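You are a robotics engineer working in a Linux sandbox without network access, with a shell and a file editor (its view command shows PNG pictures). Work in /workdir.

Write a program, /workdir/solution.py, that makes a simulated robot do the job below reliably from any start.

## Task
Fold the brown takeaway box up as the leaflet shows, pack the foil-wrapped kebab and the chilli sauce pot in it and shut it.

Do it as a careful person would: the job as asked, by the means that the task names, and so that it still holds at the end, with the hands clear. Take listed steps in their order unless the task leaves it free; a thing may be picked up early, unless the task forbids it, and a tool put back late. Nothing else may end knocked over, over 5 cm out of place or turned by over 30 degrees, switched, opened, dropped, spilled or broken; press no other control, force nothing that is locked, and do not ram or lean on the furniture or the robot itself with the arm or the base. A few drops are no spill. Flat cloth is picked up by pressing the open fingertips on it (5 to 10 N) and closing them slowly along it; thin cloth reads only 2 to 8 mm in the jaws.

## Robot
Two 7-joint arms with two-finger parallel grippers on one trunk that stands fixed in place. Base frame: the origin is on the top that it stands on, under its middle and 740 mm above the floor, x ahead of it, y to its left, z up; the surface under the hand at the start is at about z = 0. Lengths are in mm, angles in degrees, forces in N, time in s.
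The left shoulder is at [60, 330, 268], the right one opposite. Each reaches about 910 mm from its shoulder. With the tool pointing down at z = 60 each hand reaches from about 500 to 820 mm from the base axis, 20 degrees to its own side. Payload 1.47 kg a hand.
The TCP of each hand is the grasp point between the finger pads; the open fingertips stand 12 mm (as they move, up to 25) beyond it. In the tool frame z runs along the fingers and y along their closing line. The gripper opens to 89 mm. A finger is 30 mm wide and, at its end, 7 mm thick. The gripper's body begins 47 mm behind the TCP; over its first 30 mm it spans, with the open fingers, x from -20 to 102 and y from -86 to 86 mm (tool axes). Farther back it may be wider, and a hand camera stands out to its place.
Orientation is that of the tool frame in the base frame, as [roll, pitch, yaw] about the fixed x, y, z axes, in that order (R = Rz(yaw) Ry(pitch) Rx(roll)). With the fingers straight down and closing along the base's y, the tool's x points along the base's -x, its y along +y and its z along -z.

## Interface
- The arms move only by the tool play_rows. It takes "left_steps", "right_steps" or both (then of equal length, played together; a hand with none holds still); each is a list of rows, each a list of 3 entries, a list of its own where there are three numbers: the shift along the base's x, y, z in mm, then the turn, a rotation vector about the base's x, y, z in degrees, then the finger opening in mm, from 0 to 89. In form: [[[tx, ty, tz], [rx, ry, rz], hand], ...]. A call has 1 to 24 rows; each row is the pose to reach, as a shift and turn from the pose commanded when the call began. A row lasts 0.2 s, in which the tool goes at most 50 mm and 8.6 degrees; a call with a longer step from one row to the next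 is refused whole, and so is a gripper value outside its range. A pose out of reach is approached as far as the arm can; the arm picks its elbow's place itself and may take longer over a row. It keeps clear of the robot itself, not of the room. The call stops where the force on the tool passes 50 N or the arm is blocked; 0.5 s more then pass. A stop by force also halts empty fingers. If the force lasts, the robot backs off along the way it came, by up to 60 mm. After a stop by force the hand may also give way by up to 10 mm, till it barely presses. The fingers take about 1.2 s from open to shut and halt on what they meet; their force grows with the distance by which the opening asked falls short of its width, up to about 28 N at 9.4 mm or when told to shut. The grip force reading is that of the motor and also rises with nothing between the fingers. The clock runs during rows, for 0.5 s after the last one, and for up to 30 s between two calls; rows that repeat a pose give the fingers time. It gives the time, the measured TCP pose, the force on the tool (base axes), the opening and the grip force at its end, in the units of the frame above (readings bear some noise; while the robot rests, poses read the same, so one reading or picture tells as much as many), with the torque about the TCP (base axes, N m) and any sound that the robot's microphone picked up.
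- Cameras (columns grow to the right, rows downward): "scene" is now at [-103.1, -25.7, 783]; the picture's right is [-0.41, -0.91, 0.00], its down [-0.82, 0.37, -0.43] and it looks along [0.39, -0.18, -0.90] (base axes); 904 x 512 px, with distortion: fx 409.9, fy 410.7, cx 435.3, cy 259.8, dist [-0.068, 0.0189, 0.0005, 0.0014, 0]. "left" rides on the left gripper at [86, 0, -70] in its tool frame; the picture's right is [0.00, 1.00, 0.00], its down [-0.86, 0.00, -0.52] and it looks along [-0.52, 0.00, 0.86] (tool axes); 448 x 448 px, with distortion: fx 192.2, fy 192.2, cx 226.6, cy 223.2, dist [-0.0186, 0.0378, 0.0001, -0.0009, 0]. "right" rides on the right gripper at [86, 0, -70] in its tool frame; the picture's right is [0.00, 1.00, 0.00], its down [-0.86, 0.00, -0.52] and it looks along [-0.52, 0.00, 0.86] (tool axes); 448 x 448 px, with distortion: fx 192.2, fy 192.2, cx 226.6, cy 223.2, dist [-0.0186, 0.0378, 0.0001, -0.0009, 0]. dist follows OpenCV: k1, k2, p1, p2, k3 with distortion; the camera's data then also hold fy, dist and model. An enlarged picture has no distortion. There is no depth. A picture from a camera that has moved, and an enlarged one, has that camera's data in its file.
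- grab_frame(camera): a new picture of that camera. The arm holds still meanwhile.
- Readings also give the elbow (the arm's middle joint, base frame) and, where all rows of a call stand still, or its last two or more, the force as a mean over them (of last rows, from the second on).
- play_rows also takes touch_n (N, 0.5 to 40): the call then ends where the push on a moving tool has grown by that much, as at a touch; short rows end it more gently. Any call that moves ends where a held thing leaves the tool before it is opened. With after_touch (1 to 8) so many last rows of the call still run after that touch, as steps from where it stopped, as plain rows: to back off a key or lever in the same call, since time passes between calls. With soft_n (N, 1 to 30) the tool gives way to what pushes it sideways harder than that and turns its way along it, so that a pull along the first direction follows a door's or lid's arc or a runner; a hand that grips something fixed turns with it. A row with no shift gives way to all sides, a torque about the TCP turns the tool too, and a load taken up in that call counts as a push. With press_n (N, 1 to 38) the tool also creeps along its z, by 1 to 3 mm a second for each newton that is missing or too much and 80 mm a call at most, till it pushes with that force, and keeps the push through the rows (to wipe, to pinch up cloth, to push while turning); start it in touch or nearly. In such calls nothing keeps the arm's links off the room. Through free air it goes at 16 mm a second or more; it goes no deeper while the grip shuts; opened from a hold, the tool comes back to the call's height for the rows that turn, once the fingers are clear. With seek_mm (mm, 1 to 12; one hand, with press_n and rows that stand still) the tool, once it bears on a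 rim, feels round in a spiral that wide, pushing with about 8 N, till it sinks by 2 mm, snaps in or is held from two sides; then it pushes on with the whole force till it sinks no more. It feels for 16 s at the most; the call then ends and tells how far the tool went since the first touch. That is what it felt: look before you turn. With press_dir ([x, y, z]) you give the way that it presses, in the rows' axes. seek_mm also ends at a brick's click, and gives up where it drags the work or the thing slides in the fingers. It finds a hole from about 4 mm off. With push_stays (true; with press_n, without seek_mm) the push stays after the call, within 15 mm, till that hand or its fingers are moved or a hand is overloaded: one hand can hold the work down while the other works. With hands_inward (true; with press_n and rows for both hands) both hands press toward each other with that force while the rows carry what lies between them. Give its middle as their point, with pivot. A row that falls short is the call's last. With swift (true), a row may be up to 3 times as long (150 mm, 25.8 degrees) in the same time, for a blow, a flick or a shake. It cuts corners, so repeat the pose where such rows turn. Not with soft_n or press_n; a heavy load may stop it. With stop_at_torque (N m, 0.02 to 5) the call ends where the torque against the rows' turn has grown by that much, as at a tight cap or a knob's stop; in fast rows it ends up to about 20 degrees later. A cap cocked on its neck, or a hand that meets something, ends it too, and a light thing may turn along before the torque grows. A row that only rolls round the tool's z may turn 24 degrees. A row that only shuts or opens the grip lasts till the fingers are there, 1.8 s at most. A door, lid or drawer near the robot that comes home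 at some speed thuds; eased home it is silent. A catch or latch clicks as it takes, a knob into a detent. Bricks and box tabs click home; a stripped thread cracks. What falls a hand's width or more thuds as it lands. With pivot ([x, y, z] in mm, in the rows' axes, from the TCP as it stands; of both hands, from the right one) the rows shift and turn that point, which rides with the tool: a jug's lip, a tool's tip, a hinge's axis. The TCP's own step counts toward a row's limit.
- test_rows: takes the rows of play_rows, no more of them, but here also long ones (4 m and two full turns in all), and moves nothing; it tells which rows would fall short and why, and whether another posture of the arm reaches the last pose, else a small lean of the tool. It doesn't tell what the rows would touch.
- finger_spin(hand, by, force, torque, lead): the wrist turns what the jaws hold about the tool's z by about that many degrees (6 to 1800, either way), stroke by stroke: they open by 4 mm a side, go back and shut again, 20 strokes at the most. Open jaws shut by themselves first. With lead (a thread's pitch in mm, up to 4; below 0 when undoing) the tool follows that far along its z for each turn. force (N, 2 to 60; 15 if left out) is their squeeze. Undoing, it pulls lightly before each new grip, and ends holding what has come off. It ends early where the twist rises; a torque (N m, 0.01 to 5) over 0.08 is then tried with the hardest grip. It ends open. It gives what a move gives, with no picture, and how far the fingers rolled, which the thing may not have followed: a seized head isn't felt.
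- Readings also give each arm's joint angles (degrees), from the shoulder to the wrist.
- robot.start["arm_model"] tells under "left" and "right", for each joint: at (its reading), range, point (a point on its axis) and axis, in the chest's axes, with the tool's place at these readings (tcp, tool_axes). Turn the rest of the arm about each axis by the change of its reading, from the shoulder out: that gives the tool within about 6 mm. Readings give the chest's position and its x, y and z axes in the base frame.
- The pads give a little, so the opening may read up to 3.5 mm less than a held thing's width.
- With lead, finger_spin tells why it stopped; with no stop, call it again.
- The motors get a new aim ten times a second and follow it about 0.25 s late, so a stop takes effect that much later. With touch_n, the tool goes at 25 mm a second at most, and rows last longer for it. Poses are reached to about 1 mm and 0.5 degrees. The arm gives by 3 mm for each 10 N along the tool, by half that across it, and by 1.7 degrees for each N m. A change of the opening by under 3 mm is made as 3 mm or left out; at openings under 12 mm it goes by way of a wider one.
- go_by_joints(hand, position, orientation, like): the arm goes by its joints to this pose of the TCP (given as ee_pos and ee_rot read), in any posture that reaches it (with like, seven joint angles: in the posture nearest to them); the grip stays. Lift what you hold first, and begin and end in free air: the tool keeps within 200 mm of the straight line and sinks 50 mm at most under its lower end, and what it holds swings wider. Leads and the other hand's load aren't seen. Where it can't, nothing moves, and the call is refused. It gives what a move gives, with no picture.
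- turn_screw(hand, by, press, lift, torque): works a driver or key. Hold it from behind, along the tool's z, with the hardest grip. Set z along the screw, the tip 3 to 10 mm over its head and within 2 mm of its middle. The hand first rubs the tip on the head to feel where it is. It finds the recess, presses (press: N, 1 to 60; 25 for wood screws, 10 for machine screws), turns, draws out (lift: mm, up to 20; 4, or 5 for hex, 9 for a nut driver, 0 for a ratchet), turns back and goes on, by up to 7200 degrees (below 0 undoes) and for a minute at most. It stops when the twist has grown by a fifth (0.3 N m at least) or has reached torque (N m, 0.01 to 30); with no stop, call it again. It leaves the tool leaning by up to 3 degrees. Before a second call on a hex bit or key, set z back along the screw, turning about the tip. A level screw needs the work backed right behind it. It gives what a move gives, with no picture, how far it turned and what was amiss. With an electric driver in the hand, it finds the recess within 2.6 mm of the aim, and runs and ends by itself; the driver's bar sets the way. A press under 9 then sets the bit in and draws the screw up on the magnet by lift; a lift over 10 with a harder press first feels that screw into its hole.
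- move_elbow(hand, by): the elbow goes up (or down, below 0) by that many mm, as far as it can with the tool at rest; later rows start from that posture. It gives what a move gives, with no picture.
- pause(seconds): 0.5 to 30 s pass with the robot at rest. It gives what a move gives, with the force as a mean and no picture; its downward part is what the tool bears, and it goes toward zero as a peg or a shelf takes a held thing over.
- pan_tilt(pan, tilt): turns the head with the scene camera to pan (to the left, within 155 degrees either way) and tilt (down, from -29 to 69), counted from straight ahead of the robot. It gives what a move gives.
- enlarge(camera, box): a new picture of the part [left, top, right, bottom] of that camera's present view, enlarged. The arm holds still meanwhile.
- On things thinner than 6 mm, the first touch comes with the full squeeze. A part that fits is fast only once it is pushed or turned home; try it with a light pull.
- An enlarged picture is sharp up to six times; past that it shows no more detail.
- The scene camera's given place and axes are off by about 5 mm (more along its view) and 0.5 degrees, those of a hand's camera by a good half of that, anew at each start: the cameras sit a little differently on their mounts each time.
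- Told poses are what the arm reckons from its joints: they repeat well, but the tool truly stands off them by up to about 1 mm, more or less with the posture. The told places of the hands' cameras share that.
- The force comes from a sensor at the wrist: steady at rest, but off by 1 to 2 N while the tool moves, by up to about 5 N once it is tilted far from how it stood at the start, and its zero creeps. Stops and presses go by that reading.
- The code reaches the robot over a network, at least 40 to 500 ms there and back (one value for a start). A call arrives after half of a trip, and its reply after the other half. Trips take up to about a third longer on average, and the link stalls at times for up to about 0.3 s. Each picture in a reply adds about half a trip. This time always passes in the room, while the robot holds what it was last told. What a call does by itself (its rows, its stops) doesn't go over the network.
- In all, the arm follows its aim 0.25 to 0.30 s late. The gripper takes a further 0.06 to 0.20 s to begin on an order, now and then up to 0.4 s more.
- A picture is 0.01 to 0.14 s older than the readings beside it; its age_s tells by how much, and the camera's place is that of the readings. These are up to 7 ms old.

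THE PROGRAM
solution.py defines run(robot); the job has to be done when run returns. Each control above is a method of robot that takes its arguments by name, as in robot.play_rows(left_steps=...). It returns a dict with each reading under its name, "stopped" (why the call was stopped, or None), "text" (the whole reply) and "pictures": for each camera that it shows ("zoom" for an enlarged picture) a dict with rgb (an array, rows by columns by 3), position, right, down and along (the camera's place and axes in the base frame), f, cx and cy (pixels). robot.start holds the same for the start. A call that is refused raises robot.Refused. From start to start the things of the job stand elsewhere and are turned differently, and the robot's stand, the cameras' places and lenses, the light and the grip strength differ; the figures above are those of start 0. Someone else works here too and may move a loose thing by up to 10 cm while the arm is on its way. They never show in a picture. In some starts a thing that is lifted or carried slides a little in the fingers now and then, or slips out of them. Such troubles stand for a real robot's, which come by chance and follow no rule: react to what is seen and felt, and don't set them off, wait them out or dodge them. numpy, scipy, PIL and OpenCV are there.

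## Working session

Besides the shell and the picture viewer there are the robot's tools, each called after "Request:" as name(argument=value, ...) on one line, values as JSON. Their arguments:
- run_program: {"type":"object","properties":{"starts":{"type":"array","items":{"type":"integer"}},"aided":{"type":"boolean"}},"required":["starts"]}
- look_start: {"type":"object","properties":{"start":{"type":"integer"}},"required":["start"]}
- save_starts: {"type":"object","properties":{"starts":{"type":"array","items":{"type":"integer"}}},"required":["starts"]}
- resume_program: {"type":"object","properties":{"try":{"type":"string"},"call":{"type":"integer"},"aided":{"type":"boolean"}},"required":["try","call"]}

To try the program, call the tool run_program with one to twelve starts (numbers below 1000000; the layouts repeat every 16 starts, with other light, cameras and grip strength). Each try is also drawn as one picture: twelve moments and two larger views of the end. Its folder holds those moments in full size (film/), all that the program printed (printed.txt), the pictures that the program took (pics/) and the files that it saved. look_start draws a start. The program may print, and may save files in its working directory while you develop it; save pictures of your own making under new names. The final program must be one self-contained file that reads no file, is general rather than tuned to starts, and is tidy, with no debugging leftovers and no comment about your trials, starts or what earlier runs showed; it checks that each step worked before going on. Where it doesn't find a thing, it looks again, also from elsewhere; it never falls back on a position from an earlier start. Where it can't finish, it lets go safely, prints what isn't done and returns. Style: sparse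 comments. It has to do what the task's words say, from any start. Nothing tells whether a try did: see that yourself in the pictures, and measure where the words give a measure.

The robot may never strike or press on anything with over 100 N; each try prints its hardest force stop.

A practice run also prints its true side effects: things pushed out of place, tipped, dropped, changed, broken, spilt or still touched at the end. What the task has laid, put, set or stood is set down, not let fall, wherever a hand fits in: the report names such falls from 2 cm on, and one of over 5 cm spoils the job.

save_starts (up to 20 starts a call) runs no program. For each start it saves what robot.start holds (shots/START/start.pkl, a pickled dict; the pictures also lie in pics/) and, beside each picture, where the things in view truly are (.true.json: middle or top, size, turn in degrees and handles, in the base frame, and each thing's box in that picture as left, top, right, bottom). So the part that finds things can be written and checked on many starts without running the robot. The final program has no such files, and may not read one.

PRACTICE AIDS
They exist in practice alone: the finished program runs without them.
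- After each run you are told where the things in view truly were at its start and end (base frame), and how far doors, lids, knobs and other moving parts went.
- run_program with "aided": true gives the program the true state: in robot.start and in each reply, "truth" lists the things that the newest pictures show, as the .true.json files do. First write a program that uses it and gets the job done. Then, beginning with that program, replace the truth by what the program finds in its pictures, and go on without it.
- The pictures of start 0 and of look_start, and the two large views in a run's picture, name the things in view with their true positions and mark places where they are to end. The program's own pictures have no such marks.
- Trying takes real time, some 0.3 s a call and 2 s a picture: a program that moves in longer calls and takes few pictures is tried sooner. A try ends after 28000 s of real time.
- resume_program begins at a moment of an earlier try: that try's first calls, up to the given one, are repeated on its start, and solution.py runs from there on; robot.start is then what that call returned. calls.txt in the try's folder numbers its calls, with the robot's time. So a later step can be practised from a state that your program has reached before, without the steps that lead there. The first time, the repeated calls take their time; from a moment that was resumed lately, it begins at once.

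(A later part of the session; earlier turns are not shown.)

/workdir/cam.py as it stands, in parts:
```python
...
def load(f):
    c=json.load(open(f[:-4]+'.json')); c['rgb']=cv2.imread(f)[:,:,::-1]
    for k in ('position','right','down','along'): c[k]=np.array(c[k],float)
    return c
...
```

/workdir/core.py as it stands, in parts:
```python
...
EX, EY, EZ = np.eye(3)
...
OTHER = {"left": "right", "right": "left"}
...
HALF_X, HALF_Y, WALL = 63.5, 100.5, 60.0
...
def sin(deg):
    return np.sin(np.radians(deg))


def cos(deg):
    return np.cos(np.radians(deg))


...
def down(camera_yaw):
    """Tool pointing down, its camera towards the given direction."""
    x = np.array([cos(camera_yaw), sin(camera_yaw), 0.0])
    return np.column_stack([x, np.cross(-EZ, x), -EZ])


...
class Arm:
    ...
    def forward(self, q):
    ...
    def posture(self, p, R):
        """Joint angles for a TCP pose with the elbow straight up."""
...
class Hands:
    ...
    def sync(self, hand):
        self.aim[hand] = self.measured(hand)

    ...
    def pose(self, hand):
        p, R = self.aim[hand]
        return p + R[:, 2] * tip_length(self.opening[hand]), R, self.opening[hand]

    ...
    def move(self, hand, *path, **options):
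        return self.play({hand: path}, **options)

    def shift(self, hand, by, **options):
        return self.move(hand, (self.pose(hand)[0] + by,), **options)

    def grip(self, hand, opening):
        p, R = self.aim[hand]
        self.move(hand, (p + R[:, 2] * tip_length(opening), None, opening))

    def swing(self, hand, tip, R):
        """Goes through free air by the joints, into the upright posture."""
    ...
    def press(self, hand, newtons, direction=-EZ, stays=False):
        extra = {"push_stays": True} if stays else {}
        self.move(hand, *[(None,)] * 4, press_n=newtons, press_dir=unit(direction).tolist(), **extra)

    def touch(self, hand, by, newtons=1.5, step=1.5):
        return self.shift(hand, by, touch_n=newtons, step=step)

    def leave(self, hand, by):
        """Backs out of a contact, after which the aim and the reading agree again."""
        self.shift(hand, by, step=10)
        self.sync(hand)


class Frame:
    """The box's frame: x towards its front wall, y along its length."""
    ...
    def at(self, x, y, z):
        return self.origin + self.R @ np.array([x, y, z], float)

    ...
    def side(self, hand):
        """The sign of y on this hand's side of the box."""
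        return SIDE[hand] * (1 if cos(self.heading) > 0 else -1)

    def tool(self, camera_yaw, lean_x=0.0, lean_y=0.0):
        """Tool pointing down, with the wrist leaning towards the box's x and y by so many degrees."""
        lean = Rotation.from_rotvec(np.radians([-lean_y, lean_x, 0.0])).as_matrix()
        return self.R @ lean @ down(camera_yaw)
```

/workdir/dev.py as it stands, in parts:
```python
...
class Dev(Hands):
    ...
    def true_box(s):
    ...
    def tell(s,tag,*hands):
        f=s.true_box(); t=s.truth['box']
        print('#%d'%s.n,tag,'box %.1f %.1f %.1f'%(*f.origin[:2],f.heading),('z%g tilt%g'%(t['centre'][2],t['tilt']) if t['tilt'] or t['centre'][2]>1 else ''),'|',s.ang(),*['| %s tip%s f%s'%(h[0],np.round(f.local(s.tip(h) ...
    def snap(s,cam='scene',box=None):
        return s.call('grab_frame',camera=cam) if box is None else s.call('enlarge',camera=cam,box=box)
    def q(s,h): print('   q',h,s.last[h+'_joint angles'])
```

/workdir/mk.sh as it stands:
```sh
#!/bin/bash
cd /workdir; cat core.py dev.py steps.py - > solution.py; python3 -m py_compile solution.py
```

View /workdir/start0/pics/000_scene.png

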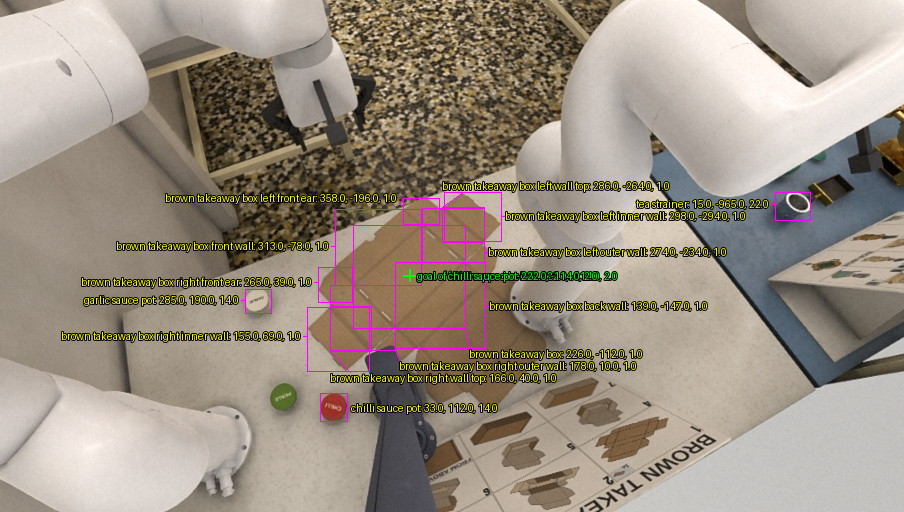

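```bash
cd /workdir && cat runs/016_start1/printed.txt; ls runs/016_start1 runs/016_start1/film; python3 -c "
import json
d=json.load(open('shots/1/pics/000_scene.true.json'))
for t in (d if isinstance(d,list) else d.get('things',d)): print(t)
"; ls shots/1/pics; ls tmp pics runs/006_start0/pics
```

```text
#6 top box 206.6 136.4 1.4  |  | l tip[45.2, 40.1, 3.9] f[0.3, 0.1, 0.5]
#11 edge0 box 207.4 138.0 1.5  |  | l tip[95.6, 38.4, 2.3] f[0.1, -0.0, 0.1] | r tip[-35.2, -25.2, 5.1] f[-0.8, -4.8, 15.8]
#12 edge1 box 207.4 138.0 1.5  |  | l tip[87.8, 38.1, 2.7] f[1.3, 0.2, 0.0] | r tip[-35.2, -25.0, 5.1] f[-1.0, -4.7, 15.9]
#13 edge2 box 207.2 138.0 1.7  |  | l tip[87.8, 37.9, 3.0] f[2.7, -0.8, 0.2] | r tip[-35.2, -24.8, 5.1] f[-0.7, -4.4, 15.8]
pad [122.0275342   39.81289974   0.24359301]
#14 5 box 206.6 138.2 1.9  |  | l tip[87.1, 38.0, 8.3] f[0.1, -0.0, -0.1] | r tip[-35.0, -24.7, 5.1] f[-1.0, -4.0, 15.4]
#15 10 box 206.6 138.2 1.9  |  | l tip[87.0, 37.3, 15.0] f[0.1, -0.0, -0.3] | r tip[-34.9, -24.7, 5.1] f[-1.3, -4.1, 15.4]
#16 20 box 206.6 138.2 1.9  |  | l tip[84.6, 37.6, 26.5] f[0.2, -0.0, -0.1] | r tip[-34.9, -24.7, 5.1] f[-1.3, -3.8, 15.3]
#17 30 box 206.6 138.4 2.1  |  | l tip[81.1, 37.1, 37.3] f[0.3, -0.0, -0.2] | r tip[-35.0, -24.7, 5.1] f[-1.2, -3.9, 15.0]
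runs/016_start1:
calls.txt
film
film.png
pics
printed.txt
solution.py

runs/016_start1/film:
00_0s.png
01_9s.png
02_9s.png
03_15s.png
04_15s.png
05_20s.png
06_20s.png
07_27s.png
08_27s.png
09_33s.png
10_33s.png
11_33s.png
{'name': 'brown takeaway box', 'centre': [207.0, 136.0, 1.0], 'size': [201.0, 127.0, 2.0], 'yaw': 91.0, 'tilt': 0, 'foot_top_z': [0.0, 2.0], 'box': [382, 254, 492, 336]}
{'name': 'foil-wrapped kebab', 'centre': [280.0, -190.0, 15.0], 'size': [140.0, 40.0, 30.0], 'yaw': 116.0, 'tilt': 0, 'foot_top_z': [0.0, 30.0], 'box': [566, 297, 635, 322]}
{'name': 'brown takeaway box inside', 'top': [203.0, 136.0, 2.0], 'size': [162.0, 101.0], 'yaw': 91.0}
{'name': 'chilli sauce pot', 'centre': [213.0, 473.0, 14.0], 'size': [47.0, 47.0, 28.0], 'yaw': -95.0, 'tilt': 0, 'foot_top_z': [0.0, 28.0]}
{'name': 'pickle pot', 'centre': [85.0, 490.0, 14.0], 'size': [47.0, 47.0, 28.0], 'yaw': 90.0, 'tilt': 0, 'foot_top_z': [0.0, 28.0]}
{'name': 'brown takeaway box left front ear', 'centre': [302.0, 12.0, 1.0], 'handles': [[298.0, -11.0, 1.0]], 'moves': 'turns', 'axis': [-1.0, -0.03, 0.0], 'pivot': [303.0, 41.0, 1.0], 'now': -0.0, 'shut_open': [90.0, 0.0], 'box': [491, 257, 522, 287]}
{'name': 'brown takeaway box front wall', 'centre': [300.0, 139.0, 1.0], 'moves': 'turns', 'axis': [0.03, -1.0, 0.0], 'pivot': [270.0, 138.0, 1.0], 'now': 0.0, 'shut_open': [90.0, 0.0], 'box': [405, 233, 497, 280]}
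{'name': 'brown takeaway box left outer wall', 'centre': [210.0, 6.0, 1.0], 'moves': 'turns', 'axis': [-1.0, -0.03, 0.0], 'pivot': [209.0, 36.0, 1.0], 'now': 0.0, 'shut_open': [90.0, 0.0], 'box': [475, 281, 519, 346]}
{'name': 'brown takeaway box left wall top', 'centre': [211.0, -27.0, 1.0], 'moves': 'turns', 'axis': [-1.0, -0.03, 0.0], 'pivot': [211.0, -24.0, 1.0], 'now': 0.0, 'shut_open': [90.0, 0.0], 'box': [505, 290, 521, 345]}
{'name': 'garlic sauce pot', 'centre': [285.0, 490.0, 14.0], 'size': [47.0, 47.0, 28.0], 'yaw': 90.0, 'tilt': 0, 'foot_top_z': [0.0, 28.0]}
{'name': 'brown takeaway box left inner wall', 'centre': [212.0, -59.0, 1.0], 'handles': [[212.0, -80.0, 1.0]], 'moves': 'turns', 'axis': [-1.0, -0.03, 0.0], 'pivot': [211.0, -29.0, 1.0], 'now': 0.0, 'shut_open': [90.0, 0.0], 'box': [507, 291, 548, 353]}
{'name': 'brown takeaway box right front ear', 'centre': [295.0, 266.0, 1.0], 'handles': [[291.0, 289.0, 1.0]], 'moves': 'turns', 'axis': [1.0, 0.03, 0.0], 'pivot': [298.0, 237.0, 1.0], 'now': -0.0, 'shut_open': [90.0, 0.0], 'box': [381, 231, 414, 254]}
{'name': 'brown takeaway box right outer wall', 'centre': [203.0, 267.0, 1.0], 'moves': 'turns', 'axis': [1.0, 0.03, 0.0], 'pivot': [204.0, 237.0, 1.0], 'now': 0.0, 'shut_open': [90.0, 0.0], 'box': [355, 246, 403, 306]}
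{'name': 'brown takeaway box left back ear', 'centre': [118.0, 7.0, 1.0], 'handles': [[123.0, -16.0, 1.0]], 'moves': 'turns', 'axis': [-1.0, -0.03, 0.0], 'pivot': [115.0, 36.0, 1.0], 'now': 0.0, 'shut_open': [90.0, 0.0], 'box': [465, 336, 502, 366]}
{'name': 'brown takeaway box back wall', 'centre': [113.0, 134.0, 1.0], 'moves': 'turns', 'axis': [-0.03, 1.0, 0.0], 'pivot': [143.0, 135.0, 1.0], 'now': -0.0, 'shut_open': [90.0, 0.0], 'box': [372, 306, 474, 364]}
{'name': 'brown takeaway box right wall top', 'centre': [203.0, 300.0, 1.0], 'moves': 'turns', 'axis': [1.0, 0.03, 0.0], 'pivot': [203.0, 297.0, 1.0], 'now': 0.0, 'shut_open': [90.0, 0.0], 'box': [354, 247, 378, 296]}
000_left.json
000_left.png
000_left.true.json
000_right.json
000_right.png
000_right.true.json
000_scene.json
000_scene.png
000_scene.true.json
pics:

runs/006_start0/pics:
000_left.json
000_left.png
000_right.json
000_right.png
000_scene.json
000_scene.png
005_zoom.json
005_zoom.png
007_zoom.json
007_zoom.png
009_zoom.json
009_zoom.png
013_zoom.json
013_zoom.png
015_zoom.json
015_zoom.png
018_zoom.json
018_zoom.png

tmp:
a.png
blank.png
g0.png
g1.png
g2.png
g3.png
leaf.png
```

View /workdir/tmp/leaf.png

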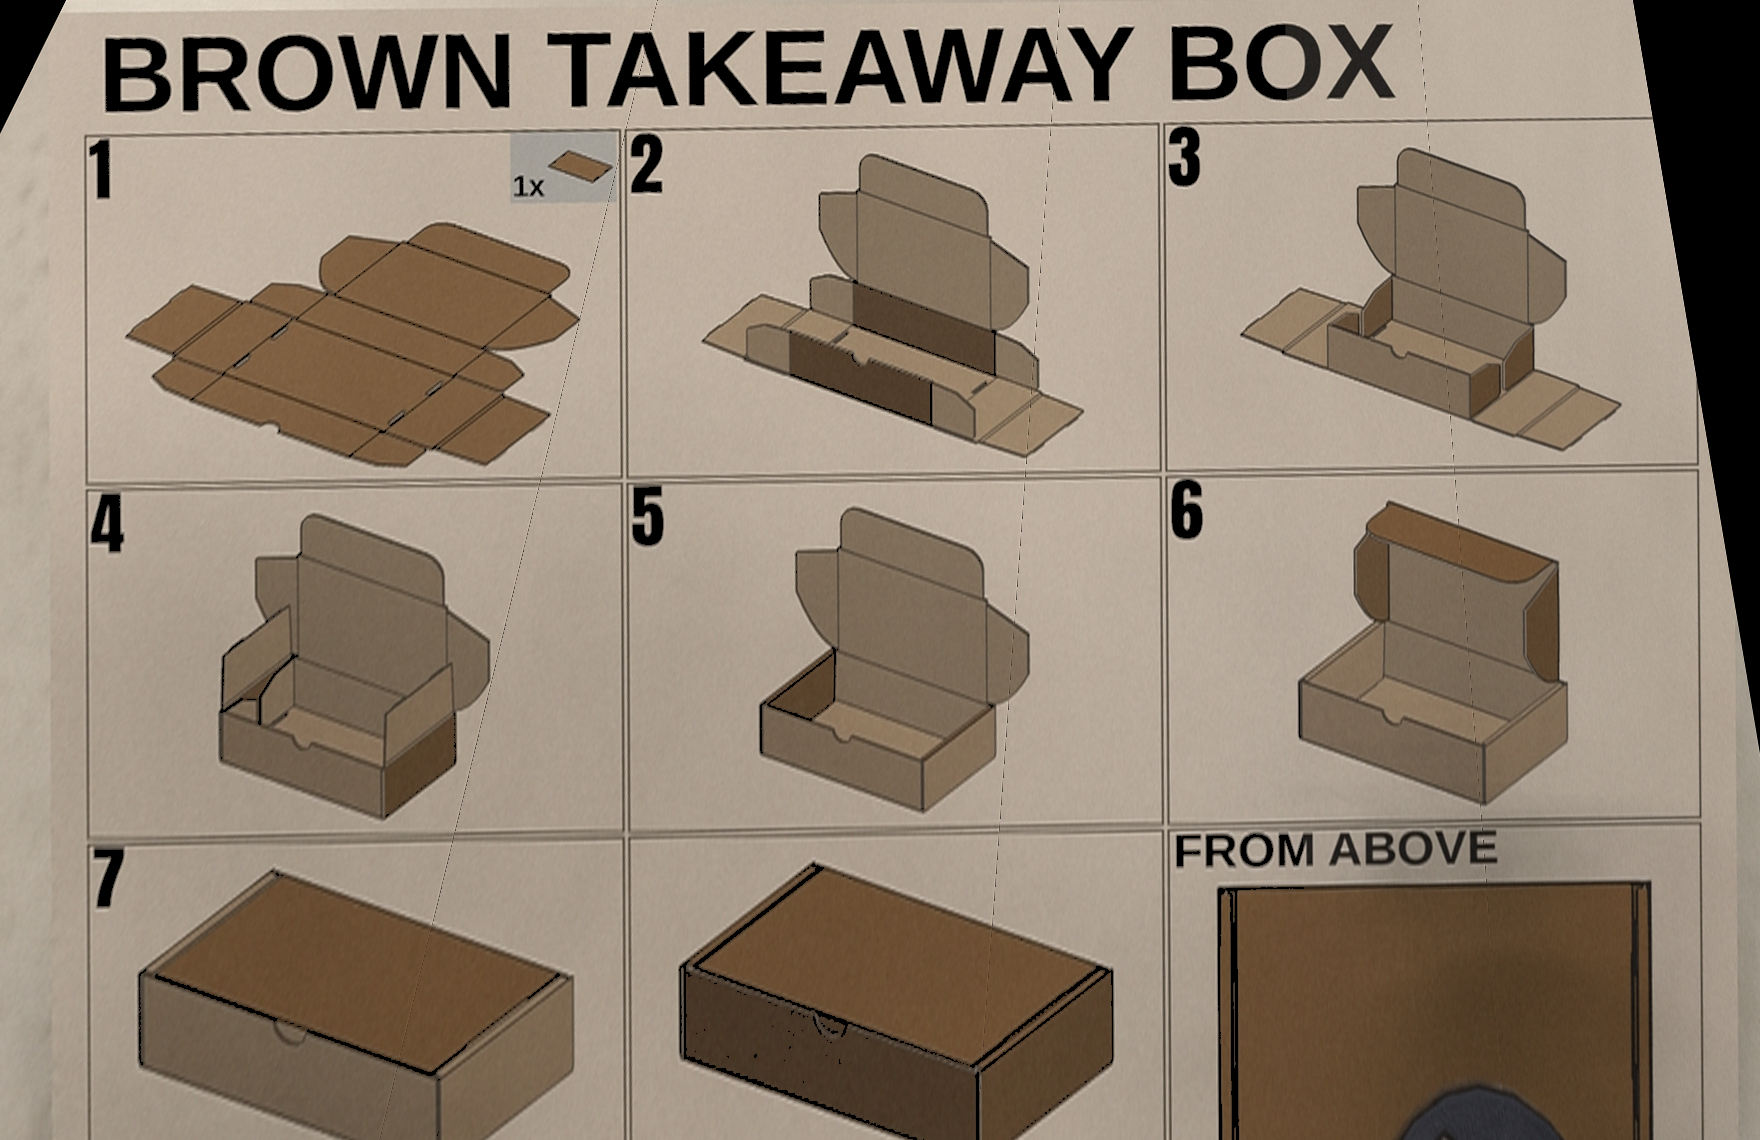

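View /workdir/tmp/blank.png

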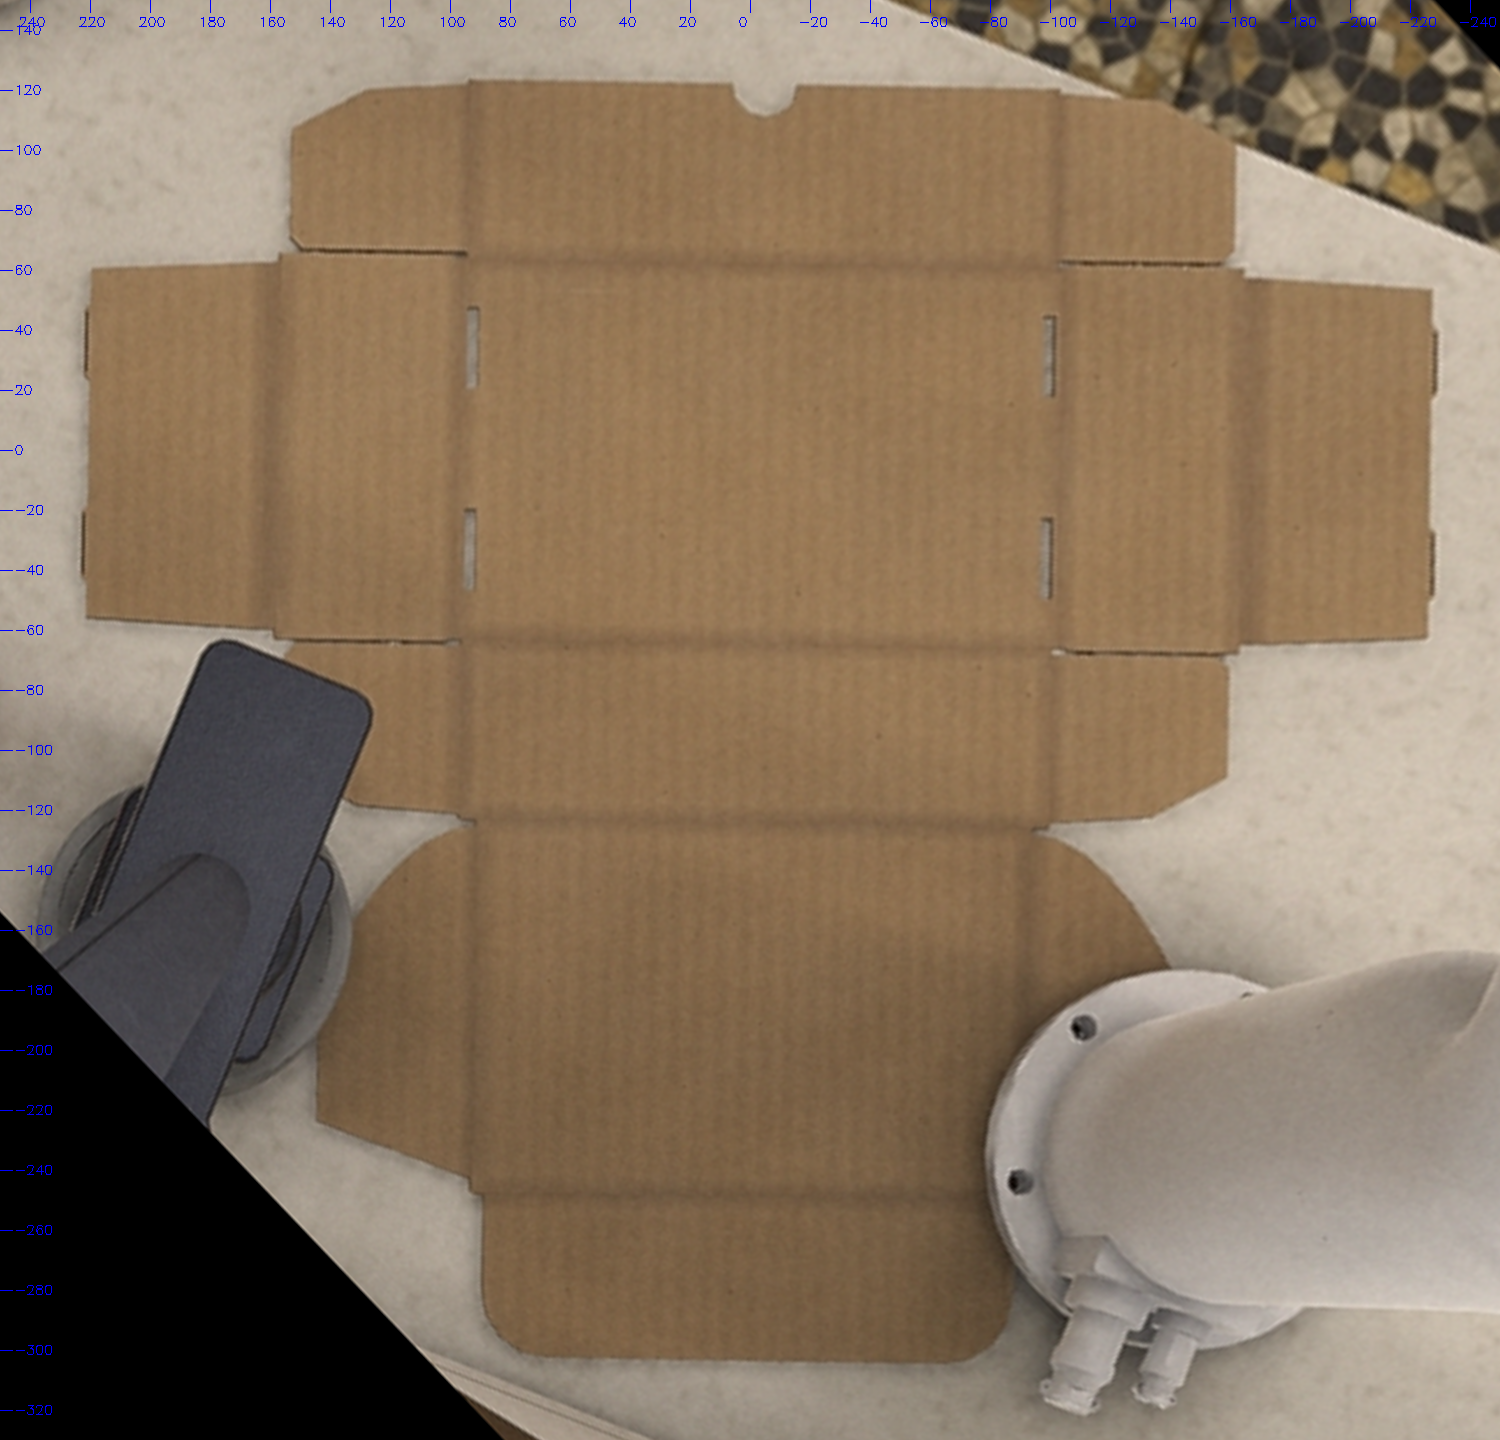

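View /workdir/runs/016_start1/film.png

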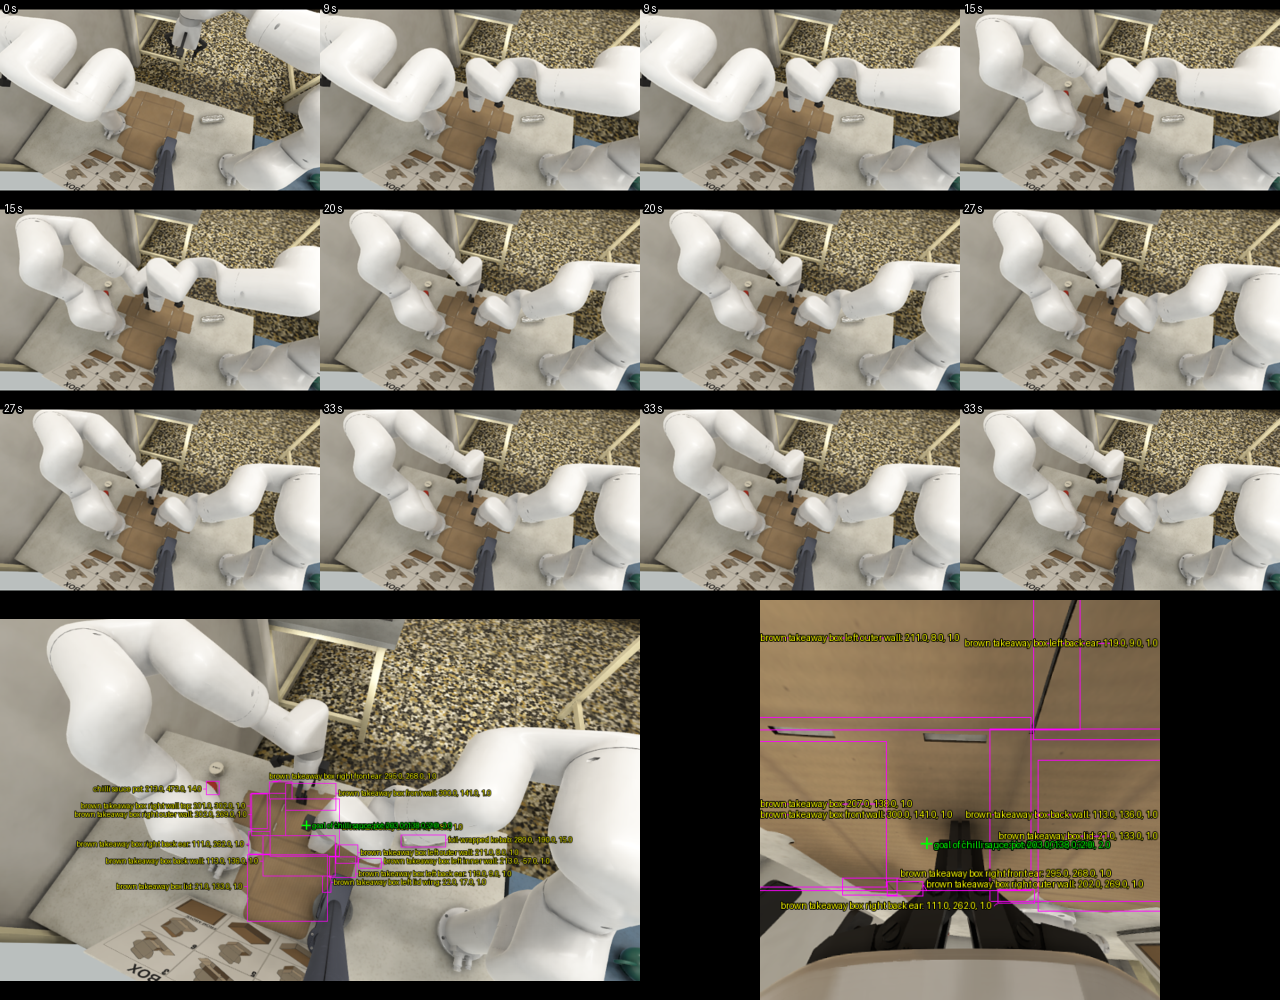

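```bash
cd /workdir && cat > steps.py <<'EOF'

def hold(b, hand, point, R, opening=0, newtons=20):
    b.move(hand, (point + EZ * 90, R, opening), (point + EZ * 12,))
    b.touch(hand, -EZ * 20, 3, 3)
    b.press(hand, newtons, stays=True)

EOF
./mk.sh <<'EOF'
def run(robot):
    b=Dev(robot); f=b.true_box(); hand='left'; far='right'; s=f.side(hand)
    b.grip(far,60)
    b.swing(far, f.at(-40, 0, 160), f.tool(180))
    b.grip(hand, 0)
    b.swing(hand, f.at(145, s * 30, 160), f.tool(0))
    hold(b,far,f.at(-40,0,0),f.tool(180),60)
    b.tell('held',far)
    for name,yaw,op,lean,off,tz,push in (('narrow',0,0,-1,15,2,5),('narrow',0,0,-1,15,4,9),('pad',s*90,70,2.5,-35,2,5),('pad',s*90,70,2.5,-35,4,9),('flat',s*90,0,-1,7,3,7)):
        f=b.true_box()
        R=f.tool(yaw,lean)
        b.move(hand,(f.at(128+off,s*30,40),R,op),(f.at(128+off,s*30,9),))
        b.touch(hand,-EZ*15,tz,1)
        print(name,tz,push); b.tell('table',hand)
        b.touch(hand,-f.R[:,0]*12,push,1)
        b.tell('edge',hand,far)
        b.move(hand,*[(None,)]*3,press_n=push,press_dir=(-f.R[:,0]).tolist())
        b.tell('pushed',hand,far)
        p=b.pose(hand)[0]
        for a in (4,8,13):
            b.move(hand,(p+f.R@[-60*(1-cos(a))-1.0,0,60*sin(a)],),step=5)
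            b.tell(a,hand,far)
        b.move(hand,(p+f.R@[8,0,15],),(p+f.R@[8,0,40],)); b.sync(hand)
        b.tell('off')
EOF
```

```text
(no output)
```

Request:
run_program(starts=[1], aided=true)

```text
start 1: the program ran to its end; ended at 75 s after 47 calls; force stops 0; side effects: tk box is still touched; picture: runs/017_start1/film.png
truly, at the start (base frame, mm): brown takeaway box middle [207.0, 136.0, 1.0], turned 91.0 degrees; foil-wrapped kebab middle [280.0, -190.0, 15.0], turned 116.0 degrees; brown takeaway box inside top [203.0, 136.0, 2.0], turned 91.0 degrees; chilli sauce pot middle [213.0, 473.0, 14.0], turned -95.0 degrees; pickle pot middle [85.0, 490.0, 14.0], turned 90.0 degrees; brown takeaway box left front ear middle [302.0, 12.0, 1.0], turned to -0.0 degrees (shut 90.0, open 0.0); brown takeaway box front wall middle [300.0, 139.0, 1.0], turned to 0.0 degrees (shut 90.0, open 0.0); brown takeaway box left outer wall middle [210.0, 6.0, 1.0], turned to 0.0 degrees (shut 90.0, open 0.0); brown takeaway box left wall top middle [211.0, -27.0, 1.0], turned to 0.0 degrees (shut 90.0, open 0.0); garlic sauce pot middle [285.0, 490.0, 14.0], turned 90.0 degrees; brown takeaway box left inner wall middle [212.0, -59.0, 1.0], turned to 0.0 degrees (shut 90.0, open 0.0); brown takeaway box right front ear middle [295.0, 266.0, 1.0], turned to -0.0 degrees (shut 90.0, open 0.0); brown takeaway box right outer wall middle [203.0, 267.0, 1.0], turned to 0.0 degrees (shut 90.0, open 0.0); brown takeaway box left back ear middle [118.0, 7.0, 1.0], turned to 0.0 degrees (shut 90.0, open 0.0); brown takeaway box back wall middle [113.0, 134.0, 1.0], turned to -0.0 degrees (shut 90.0, open 0.0); brown takeaway box right wall top middle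 [203.0, 300.0, 1.0], turned to 0.0 degrees (shut 90.0, open 0.0)
truly, at the end (base frame, mm): brown takeaway box middle [206.0, 139.0, 1.0], turned 92.0 degrees; foil-wrapped kebab middle [280.0, -190.0, 15.0], turned 116.0 degrees; brown takeaway box inside top [202.0, 139.0, 2.0], turned 92.0 degrees; chilli sauce pot middle [213.0, 473.0, 14.0], turned -95.0 degrees; brown takeaway box back wall middle [113.0, 136.0, 1.0], turned to 0.0 degrees (shut 90.0, open 0.0); brown takeaway box front wall middle [299.0, 141.0, 1.0], turned to -0.0 degrees (shut 90.0, open 0.0); brown takeaway box right front ear middle [295.0, 268.0, 1.0], turned to 0.0 degrees (shut 90.0, open 0.0); brown takeaway box right back ear middle [111.0, 263.0, 1.0], turned to 0.0 degrees (shut 90.0, open 0.0); brown takeaway box right outer wall middle [202.0, 270.0, 1.0], turned to 0.0 degrees (shut 90.0, open 0.0); brown takeaway box left back ear middle [118.0, 10.0, 1.0], turned to 0.0 degrees (shut 90.0, open 0.0); brown takeaway box left outer wall middle [210.0, 8.0, 1.0], turned to 0.0 degrees (shut 90.0, open 0.0); brown takeaway box lid middle [20.0, 134.0, 1.0], turned to -0.0 degrees (shut 90.0, open 0.0); brown takeaway box right wall top middle [202.0, 302.0, 1.0], turned to -0.0 degrees (shut 90.0, open 0.0); brown takeaway box left wall top middle [211.0, -24.0, 1.0], turned to -0.0 degrees (shut 90.0, open 0.0); brown takeaway box left front ear middle [302.0, 15.0, 1.0], turned to 0.0 degrees (shut 90.0, open 0.0); brown takeaway box right lid wing middle [15.0, 249.0, 1.0], turned to -0.0 degrees (shut 90.0, open 0.0)
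truly, parts that move: brown takeaway box left front ear turns from 90 (shut) to 0 (open) degrees: -0 at the start, -0 to -0 on the way, 0 at the end; brown takeaway box front wall turns from 90 (shut) to 0 (open) degrees: 0 at the start, 0 to 14.8 on the way, -0 at the end; brown takeaway box left outer wall turns from 90 (shut) to 0 (open) degrees: 0 at the start, 0 to 0 on the way, 0 at the end; brown takeaway box left wall top turns from 90 (shut) to 0 (open) degrees: 0 at the start, 0 to 0 on the way, -0 at the end; brown takeaway box left inner wall turns from 90 (shut) to 0 (open) degrees: 0 at the start, 0 to 0 on the way, 0 at the end; brown takeaway box right front ear turns from 90 (shut) to 0 (open) degrees: -0 at the start, -0 to -0 on the way, 0 at the end; brown takeaway box right outer wall turns from 90 (shut) to 0 (open) degrees: 0 at the start, 0 to 0 on the way, 0 at the end; brown takeaway box left back ear turns from 90 (shut) to 0 (open) degrees: 0 at the start, 0 to 0 on the way, 0 at the end
138.0 1.5  | front=9 | l tip[137.3, 29.3, 9.8] f[9.4, 2.2, -0.2] | r tip[-40.5, 1.3, 0.5] f[-3.3, -5.3, 19.1]
#22 13 box 206.2 138.0 1.7  | front=14 | l tip[136.4, 28.8, 15.0] f[9.1, 1.8, -0.3] | r tip[-40.4, 1.6, 0.6] f[-3.3, -5.3, 19.2]
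#23 off box 206.2 138.0 1.7  | 
pad 2 5
#25 table box 206.4 138.0 1.5  |  | l tip[92.8, 30.2, 1.1] f[0.0, 0.1, 0.4]
#26 edge box 206.4 138.0 1.5  |  | l tip[87.6, 29.8, 1.8] f[1.8, 0.5, 0.1] | r tip[-40.4, 1.8, 0.8] f[-3.2, -4.9, 18.7]
#27 pushed box 206.4 138.0 1.5  |  | l tip[87.3, 29.7, 1.5] f[4.5, 0.7, -0.1] | r tip[-40.4, 1.8, 0.8] f[-3.1, -4.9, 19.0]
#28 4 box 206.4 138.0 1.5  | front=5 | l tip[86.8, 29.6, 5.4] f[6.3, 2.3, 0.1] | r tip[-40.4, 1.9, 0.8] f[-3.0, -5.0, 19.0]
#29 8 box 206.4 138.0 1.5  | front=9 | l tip[86.1, 29.3, 10.2] f[5.2, 0.8, -0.4] | r tip[-40.5, 1.9, 0.8] f[-2.8, -4.8, 18.9]
#30 13 box 206.2 138.4 1.6  | front=13 | l tip[85.5, 28.9, 14.9] f[5.3, 1.2, -1.0] | r tip[-40.3, 1.5, 0.8] f[-2.8, -4.8, 18.8]
#31 off box 206.2 138.4 1.6  | 
pad 4 9
#33 table box 206.4 138.4 1.5  |  | l tip[92.6, 30.1, 1.3] f[-0.6, 0.3, 1.4]
#34 edge box 206.4 138.4 1.5  |  | l tip[87.5, 29.8, 2.2] f[2.7, 0.5, -0.3] | r tip[-40.4, 1.6, 0.8] f[-2.4, -4.6, 18.9]
#35 pushed box 206.4 138.4 1.5  | front=2 | l tip[86.7, 29.2, 2.7] f[7.9, 2.4, 0.3] | r tip[-40.4, 1.6, 0.8] f[-2.9, -4.4, 18.7]
#36 4 box 206.2 138.4 1.6  | front=6 | l tip[86.1, 29.2, 6.3] f[10.1, 2.3, -0.7] | r tip[-40.3, 1.7, 0.8] f[-2.8, -4.3, 18.5]
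#37 8 box 206.2 138.6 1.6  | front=10 | l tip[85.7, 29.3, 10.6] f[8.6, 1.9, 0.1] | r tip[-40.3, 1.5, 0.8] f[-2.9, -4.5, 18.7]
#38 13 box 206.2 138.6 1.6  | front=15 | l tip[84.4, 29.1, 15.9] f[8.1, 1.6, -0.4] | r tip[-40.4, 1.5, 0.8] f[-3.0, -4.4, 18.7]
#39 off box 206.2 138.6 1.6  | 
flat 3 7
#41 table box 206.2 138.6 1.6  |  | l tip[134.6, 29.9, -0.4] f[0.1, 0.1, 0.2]
#42 edge box 206.2 139.0 1.7  |  | l tip[129.8, 29.4, 0.1] f[2.9, 0.9, -0.1] | r tip[-40.3, 1.3, 0.8] f[-2.8, -4.3, 18.3]
#43 pushed box 206.2 139.0 1.7  |  | l tip[129.0, 29.4, 0.8] f[6.2, 1.6, 0.1] | r tip[-40.3, 1.3, 0.8] f[-2.7, -4.3, 18.7]
#44 4 box 206.2 139.0 1.7  | front=4 | l tip[128.6, 29.5, 4.5] f[8.4, 2.6, -0.1] | r tip[-40.3, 1.3, 0.8] f[-2.7, -4.1, 18.3]
#45 8 box 206.2 139.0 1.7  | front=9 | l tip[127.9, 29.2, 8.9] f[8.1, 2.7, -0.2] | r tip[-40.3, 1.3, 0.8] f[-2.8, -4.3, 18.5]
#46 13 box 206.2 139.0 1.7  | front=14 | l tip[126.9, 29.4, 14.2] f[7.7, 2.5, -0.1] | r tip[-40.4, 1.3, 0.8] f[-2.7, -4.1, 18.6]
#47 off box 206.2 139.0 1.7  |
```

```bash
cd /workdir && head -20 runs/017_start1/printed.txt
```

```text
#7 held box 206.6 136.6 1.4  |  | r tip[-40.2, 1.7, 0.6] f[-2.7, -7.0, 19.7]
narrow 2 5
#9 table box 206.6 137.0 1.5  |  | l tip[142.9, 29.8, -0.2] f[-0.2, 0.1, 0.4]
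#10 edge box 206.6 137.0 1.5  |  | l tip[138.7, 29.9, 0.5] f[1.0, 0.1, 0.2] | r tip[-40.1, 1.7, 0.6] f[-2.6, -6.5, 19.5]
#11 pushed box 206.6 137.0 1.5  |  | l tip[138.8, 29.7, 0.9] f[5.9, 1.5, 0.2] | r tip[-40.1, 1.7, 0.7] f[-2.8, -6.4, 19.6]
#12 4 box 206.6 137.2 1.4  | front=5 | l tip[138.4, 29.4, 5.2] f[8.2, 2.7, -0.3] | r tip[-40.1, 1.5, 0.7] f[-2.7, -6.5, 19.5]
#13 8 box 206.6 137.2 1.4  | front=9 | l tip[137.6, 29.7, 8.8] f[7.6, 2.7, -0.4] | r tip[-40.1, 1.5, 0.7] f[-3.0, -6.3, 19.4]
#14 13 box 206.6 137.4 1.5  | front=14 | l tip[136.7, 29.2, 13.9] f[6.7, 1.6, -0.8] | r tip[-40.3, 1.5, 0.7] f[-2.8, -6.3, 19.3]
#15 off box 206.6 137.4 1.5  | 
narrow 4 9
#17 table box 206.6 137.6 1.5  |  | l tip[143.7, 29.8, -0.3] f[0.3, -0.1, 0.8]
#18 edge box 206.6 137.6 1.5  |  | l tip[138.5, 29.4, 0.8] f[1.3, 0.2, 0.1] | r tip[-40.4, 1.6, 0.5] f[-2.9, -5.7, 19.1]
#19 pushed box 206.6 137.6 1.5  |  | l tip[138.4, 29.6, 1.6] f[9.6, 2.3, -0.1] | r tip[-40.5, 1.6, 0.5] f[-2.9, -5.5, 19.3]
#20 4 box 206.4 138.0 1.5  | front=6 | l tip[138.1, 29.2, 5.9] f[9.3, 2.3, -0.1] | r tip[-40.4, 1.3, 0.5] f[-3.3, -5.6, 19.2]
#21 8 box 206.4 138.0 1.5  | front=9 | l tip[137.3, 29.3, 9.8] f[9.4, 2.2, -0.2] | r tip[-40.5, 1.3, 0.5] f[-3.3, -5.3, 19.1]
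#22 13 box 206.2 138.0 1.7  | front=14 | l tip[136.4, 28.8, 15.0] f[9.1, 1.8, -0.3] | r tip[-40.4, 1.6, 0.6] f[-3.3, -5.3, 19.2]
#23 off box 206.2 138.0 1.7  | 
pad 2 5
#25 table box 206.4 138.0 1.5  |  | l tip[92.8, 30.2, 1.1] f[0.0, 0.1, 0.4]
#26 edge box 206.4 138.0 1.5  |  | l tip[87.6, 29.8, 1.8] f[1.8, 0.5, 0.1] | r tip[-40.4, 1.8, 0.8] f[-3.2, -4.9, 18.7]
```

```bash
cd /workdir
python3 - <<'EOF'
import pickle,numpy as np
s=pickle.load(open('shots/1/start.pkl','rb'))
for h in ('left','right'):
    m=s['arm_model'][h]; print(h,m['range'])
exec(open('core.py').read())
A=Arm(s['arm_model']['left'],np.array(s['chest position']))
tcp,tool,pts,ax=A.forward(np.array([0,0,0,90,0,90,0.])); print(np.round(pts),np.round(ax,2),tcp,np.round(tool,2))
f=Frame(300,0,180)
for lean in (0,30,45,60,75,90):
  for cam in (180,90,-90):
    R=f.tool(cam,-lean)
    p=f.at(-110,0,30)-R[:,2]*24
    print(lean,cam,np.round(A.posture(p,R)))
EOF
```

```text
left [[-175.0, 175.0], [-116.0, 118.0], [-175.0, 175.0], [-3.0, 181.0], [-175.0, 175.0], [-95.0, 178.0], [-175.0, 175.0]]
right [[-175.0, 175.0], [-116.0, 118.0], [-175.0, 175.0], [-3.0, 181.0], [-175.0, 175.0], [-95.0, 178.0], [-175.0, 175.0]]
[[ 60. 330. 268.]
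 [ 60. 330. 268.]
 [ 60. 330. 561.]
 [112. 330. 561.]
 [455. 330. 639.]
 [455. 330. 639.]
 [531. 330. 542.]] [[ 0.  0. -1.]
 [ 0.  1.  0.]
 [ 0. -0. -1.]
 [ 0.  1. -0.]
 [-1.  0. -0.]
 [ 0.  1. -0.]
 [-0. -0.  1.]] [531.03060313 329.8890818  391.90199514] [[ 1. -0.  0.]
 [-0. -1.  0.]
 [ 0. -0. -1.]]
0 180 [ 43.  18.   0. 126.   0.  36.  43.]
0 90 [ 43.  18.   0. 126.   0.  36. -47.]
0 -90 [ 43.  18.   0. 126.   0.  36. 133.]
30 180 [35. 36.  0. 97. 17. 73. 26.]
30 90 [ 35.  36.   0.  97.  17.  73. -64.]
30 -90 [ 35.  36.   0.  97.  17.  73. 116.]
45 180 [31. 50. -0. 78. 22. 93. 24.]
45 90 [ 31.  50.   0.  78.  22.  93. -66.]
45 -90 [ 31.  50.   0.  78.  22.  93. 114.]
60 180 [ 28.  67.   0.  53.  27. 114.  26.]
60 90 [ 28.  67.   0.  53.  27. 114. -64.]
60 -90 [ 28.  67.   0.  53.  27. 114. 116.]
75 180 [ 26.  82.   0.  36.  32. 131.  29.]
75 90 [ 26.  91.   0.  19.  36. 137. -56.]
75 -90 [ 25.  97.   0.   8.  38. 141. 128.]
90 180 [ 25.  86.   0.  36.  33. 141.  26.]
90 90 [ 25.  96.   0.  18.  39. 148. -57.]
90 -90 [ 25.  83.   0.  42.  31. 139. 113.]
```

```bash
cd /workdir && cat > steps.py <<'EOF'

def bearing(v):
    return np.degrees(np.arctan2(v[1], v[0]))


def wrap(deg):
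    return (deg + 180) % 360 - 180


def away(b, hand, point, *yaws):
    """Of these camera directions, the one that leaves the wrist most room."""
    out = bearing(np.asarray(point)[:2] - b.arms[hand].shoulder[:2])
    return min(yaws, key=lambda yaw: abs(wrap(yaw - out)))


def hold(b, hand, point, R, opening=60, newtons=18, above=90):
    b.move(hand, (point + EZ * above, R, opening), (point + EZ * 10,))
    b.touch(hand, -EZ * 20, 3, 2)
    b.press(hand, newtons, stays=True)


def release(b, hand, height=150):
    b.leave(hand, EZ * 15)
    b.shift(hand, EZ * (height - b.pose(hand)[0][2]))


def shift_kebab(b, hand, at, yaw, to, to_yaw):
    cam = away(b, hand, at, yaw, yaw + 180)
    b.grip(hand, 75)
    b.swing(hand, np.r_[at[:2], 160], down(cam))
    b.move(hand, (np.r_[at[:2], 4],))
    b.move(hand, (np.r_[at[:2], 4], None, 44), (np.r_[at[:2], 4], None, 33), (None,), (None,), step=5)
    print('grip', b.last[hand + '_grip_width'], b.last[hand + '_finger_force'])
    R = down(away(b, hand, to, to_yaw, to_yaw + 180))
    b.move(hand, (np.r_[at[:2], 12],), (np.r_[to[:2], 12], R), (np.r_[to[:2], 4],), step=20)
    b.move(hand, (None, None, 70), (None,), (None,))
    b.shift(hand, EZ * 150)


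def raise_front(b, f, hand):
    s, far = f.side(hand), OTHER[hand]
    b.grip(far, 60)
    b.swing(far, f.at(-40, 0, 160), f.tool(180 - s * 1))
    b.grip(hand, 70)
    R = f.tool(s * 90, 2.5)
    b.swing(hand, f.at(95, s * 30, 160), R)
    hold(b, far, f.at(-40, 0, 0), None)
    b.move(hand, (f.at(95, s * 30, 9),))
    b.touch(hand, -EZ * 15, 2, 1)
    b.touch(hand, -f.R[:, 0] * 14, 4, 1)
    b.press(hand, 5, -f.R[:, 0])
    p = b.pose(hand)[0]
    b.tell('edge', hand, far)
    b.move(hand, *[(p + f.R @ [-60 * (1 - cos(a)) - 1.0, 0, 60 * sin(a)],) for a in range(5, 55, 5)], step=6)
    b.tell('arc', hand, far)
    x = f.local(p)[0] + 35 - WALL + 0.5
    b.move(hand, (f.at(x, s * 30, 34), f.tool(s * 90), 30), (None, None, 0), *[(None,)] * 4, step=5)
    b.tell('grip', hand, far)
    print(b.last[hand + '_grip_width'], b.last[hand + '_finger_force'])
    release(b, far, 200)


def carry(b, hand, f, frames):
    p, R, _ = b.pose(hand)
    local, tool = f.local(p), f.R.T @ R
    b.move(hand, *[(g.at(*local), g.R @ tool) for g in frames], step=15, turn=5)
    return frames[-1]

EOF
./mk.sh <<'EOF'
def run(robot):
    b=Dev(robot); f=b.true_box(); hand='left'; far='right'; s=f.side(hand)
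    k=b.truth['foil-wrapped kebab']
    shift_kebab(b,far,np.array(k['centre']),k['yaw'],np.array([290,-340,0]),90)
    print(b.truth['foil-wrapped kebab'])
    raise_front(b,f,hand)
    b.move(far,(np.array([330,-400,220]),down(-60)))
    f=b.true_box()
    goal=Frame(295,10,-180*s)
    fr=[Frame(270,10,f.heading)]+[Frame(270+25*t,10,f.heading+(goal.heading-f.heading)*t) for t in np.linspace(0,1,19)[1:]]
    f=carry(b,hand,f,fr)
    b.tell('turned',hand); b.q(hand)
    t=f.side(far)
    hold(b,far,f.at(0,t*200,0),f.tool(t*90),80)
    b.tell('held',hand,far)
    b.move(hand,(None,None,50),(None,),(None,))
    b.move(hand,(b.pose(hand)[0]+f.R@[15,0,0],None,70),(b.pose(hand)[0]+f.R@[15,0,100],))
    b.tell('free',hand,far)
    b.snap()
EOF
```

```text
(no output)
```

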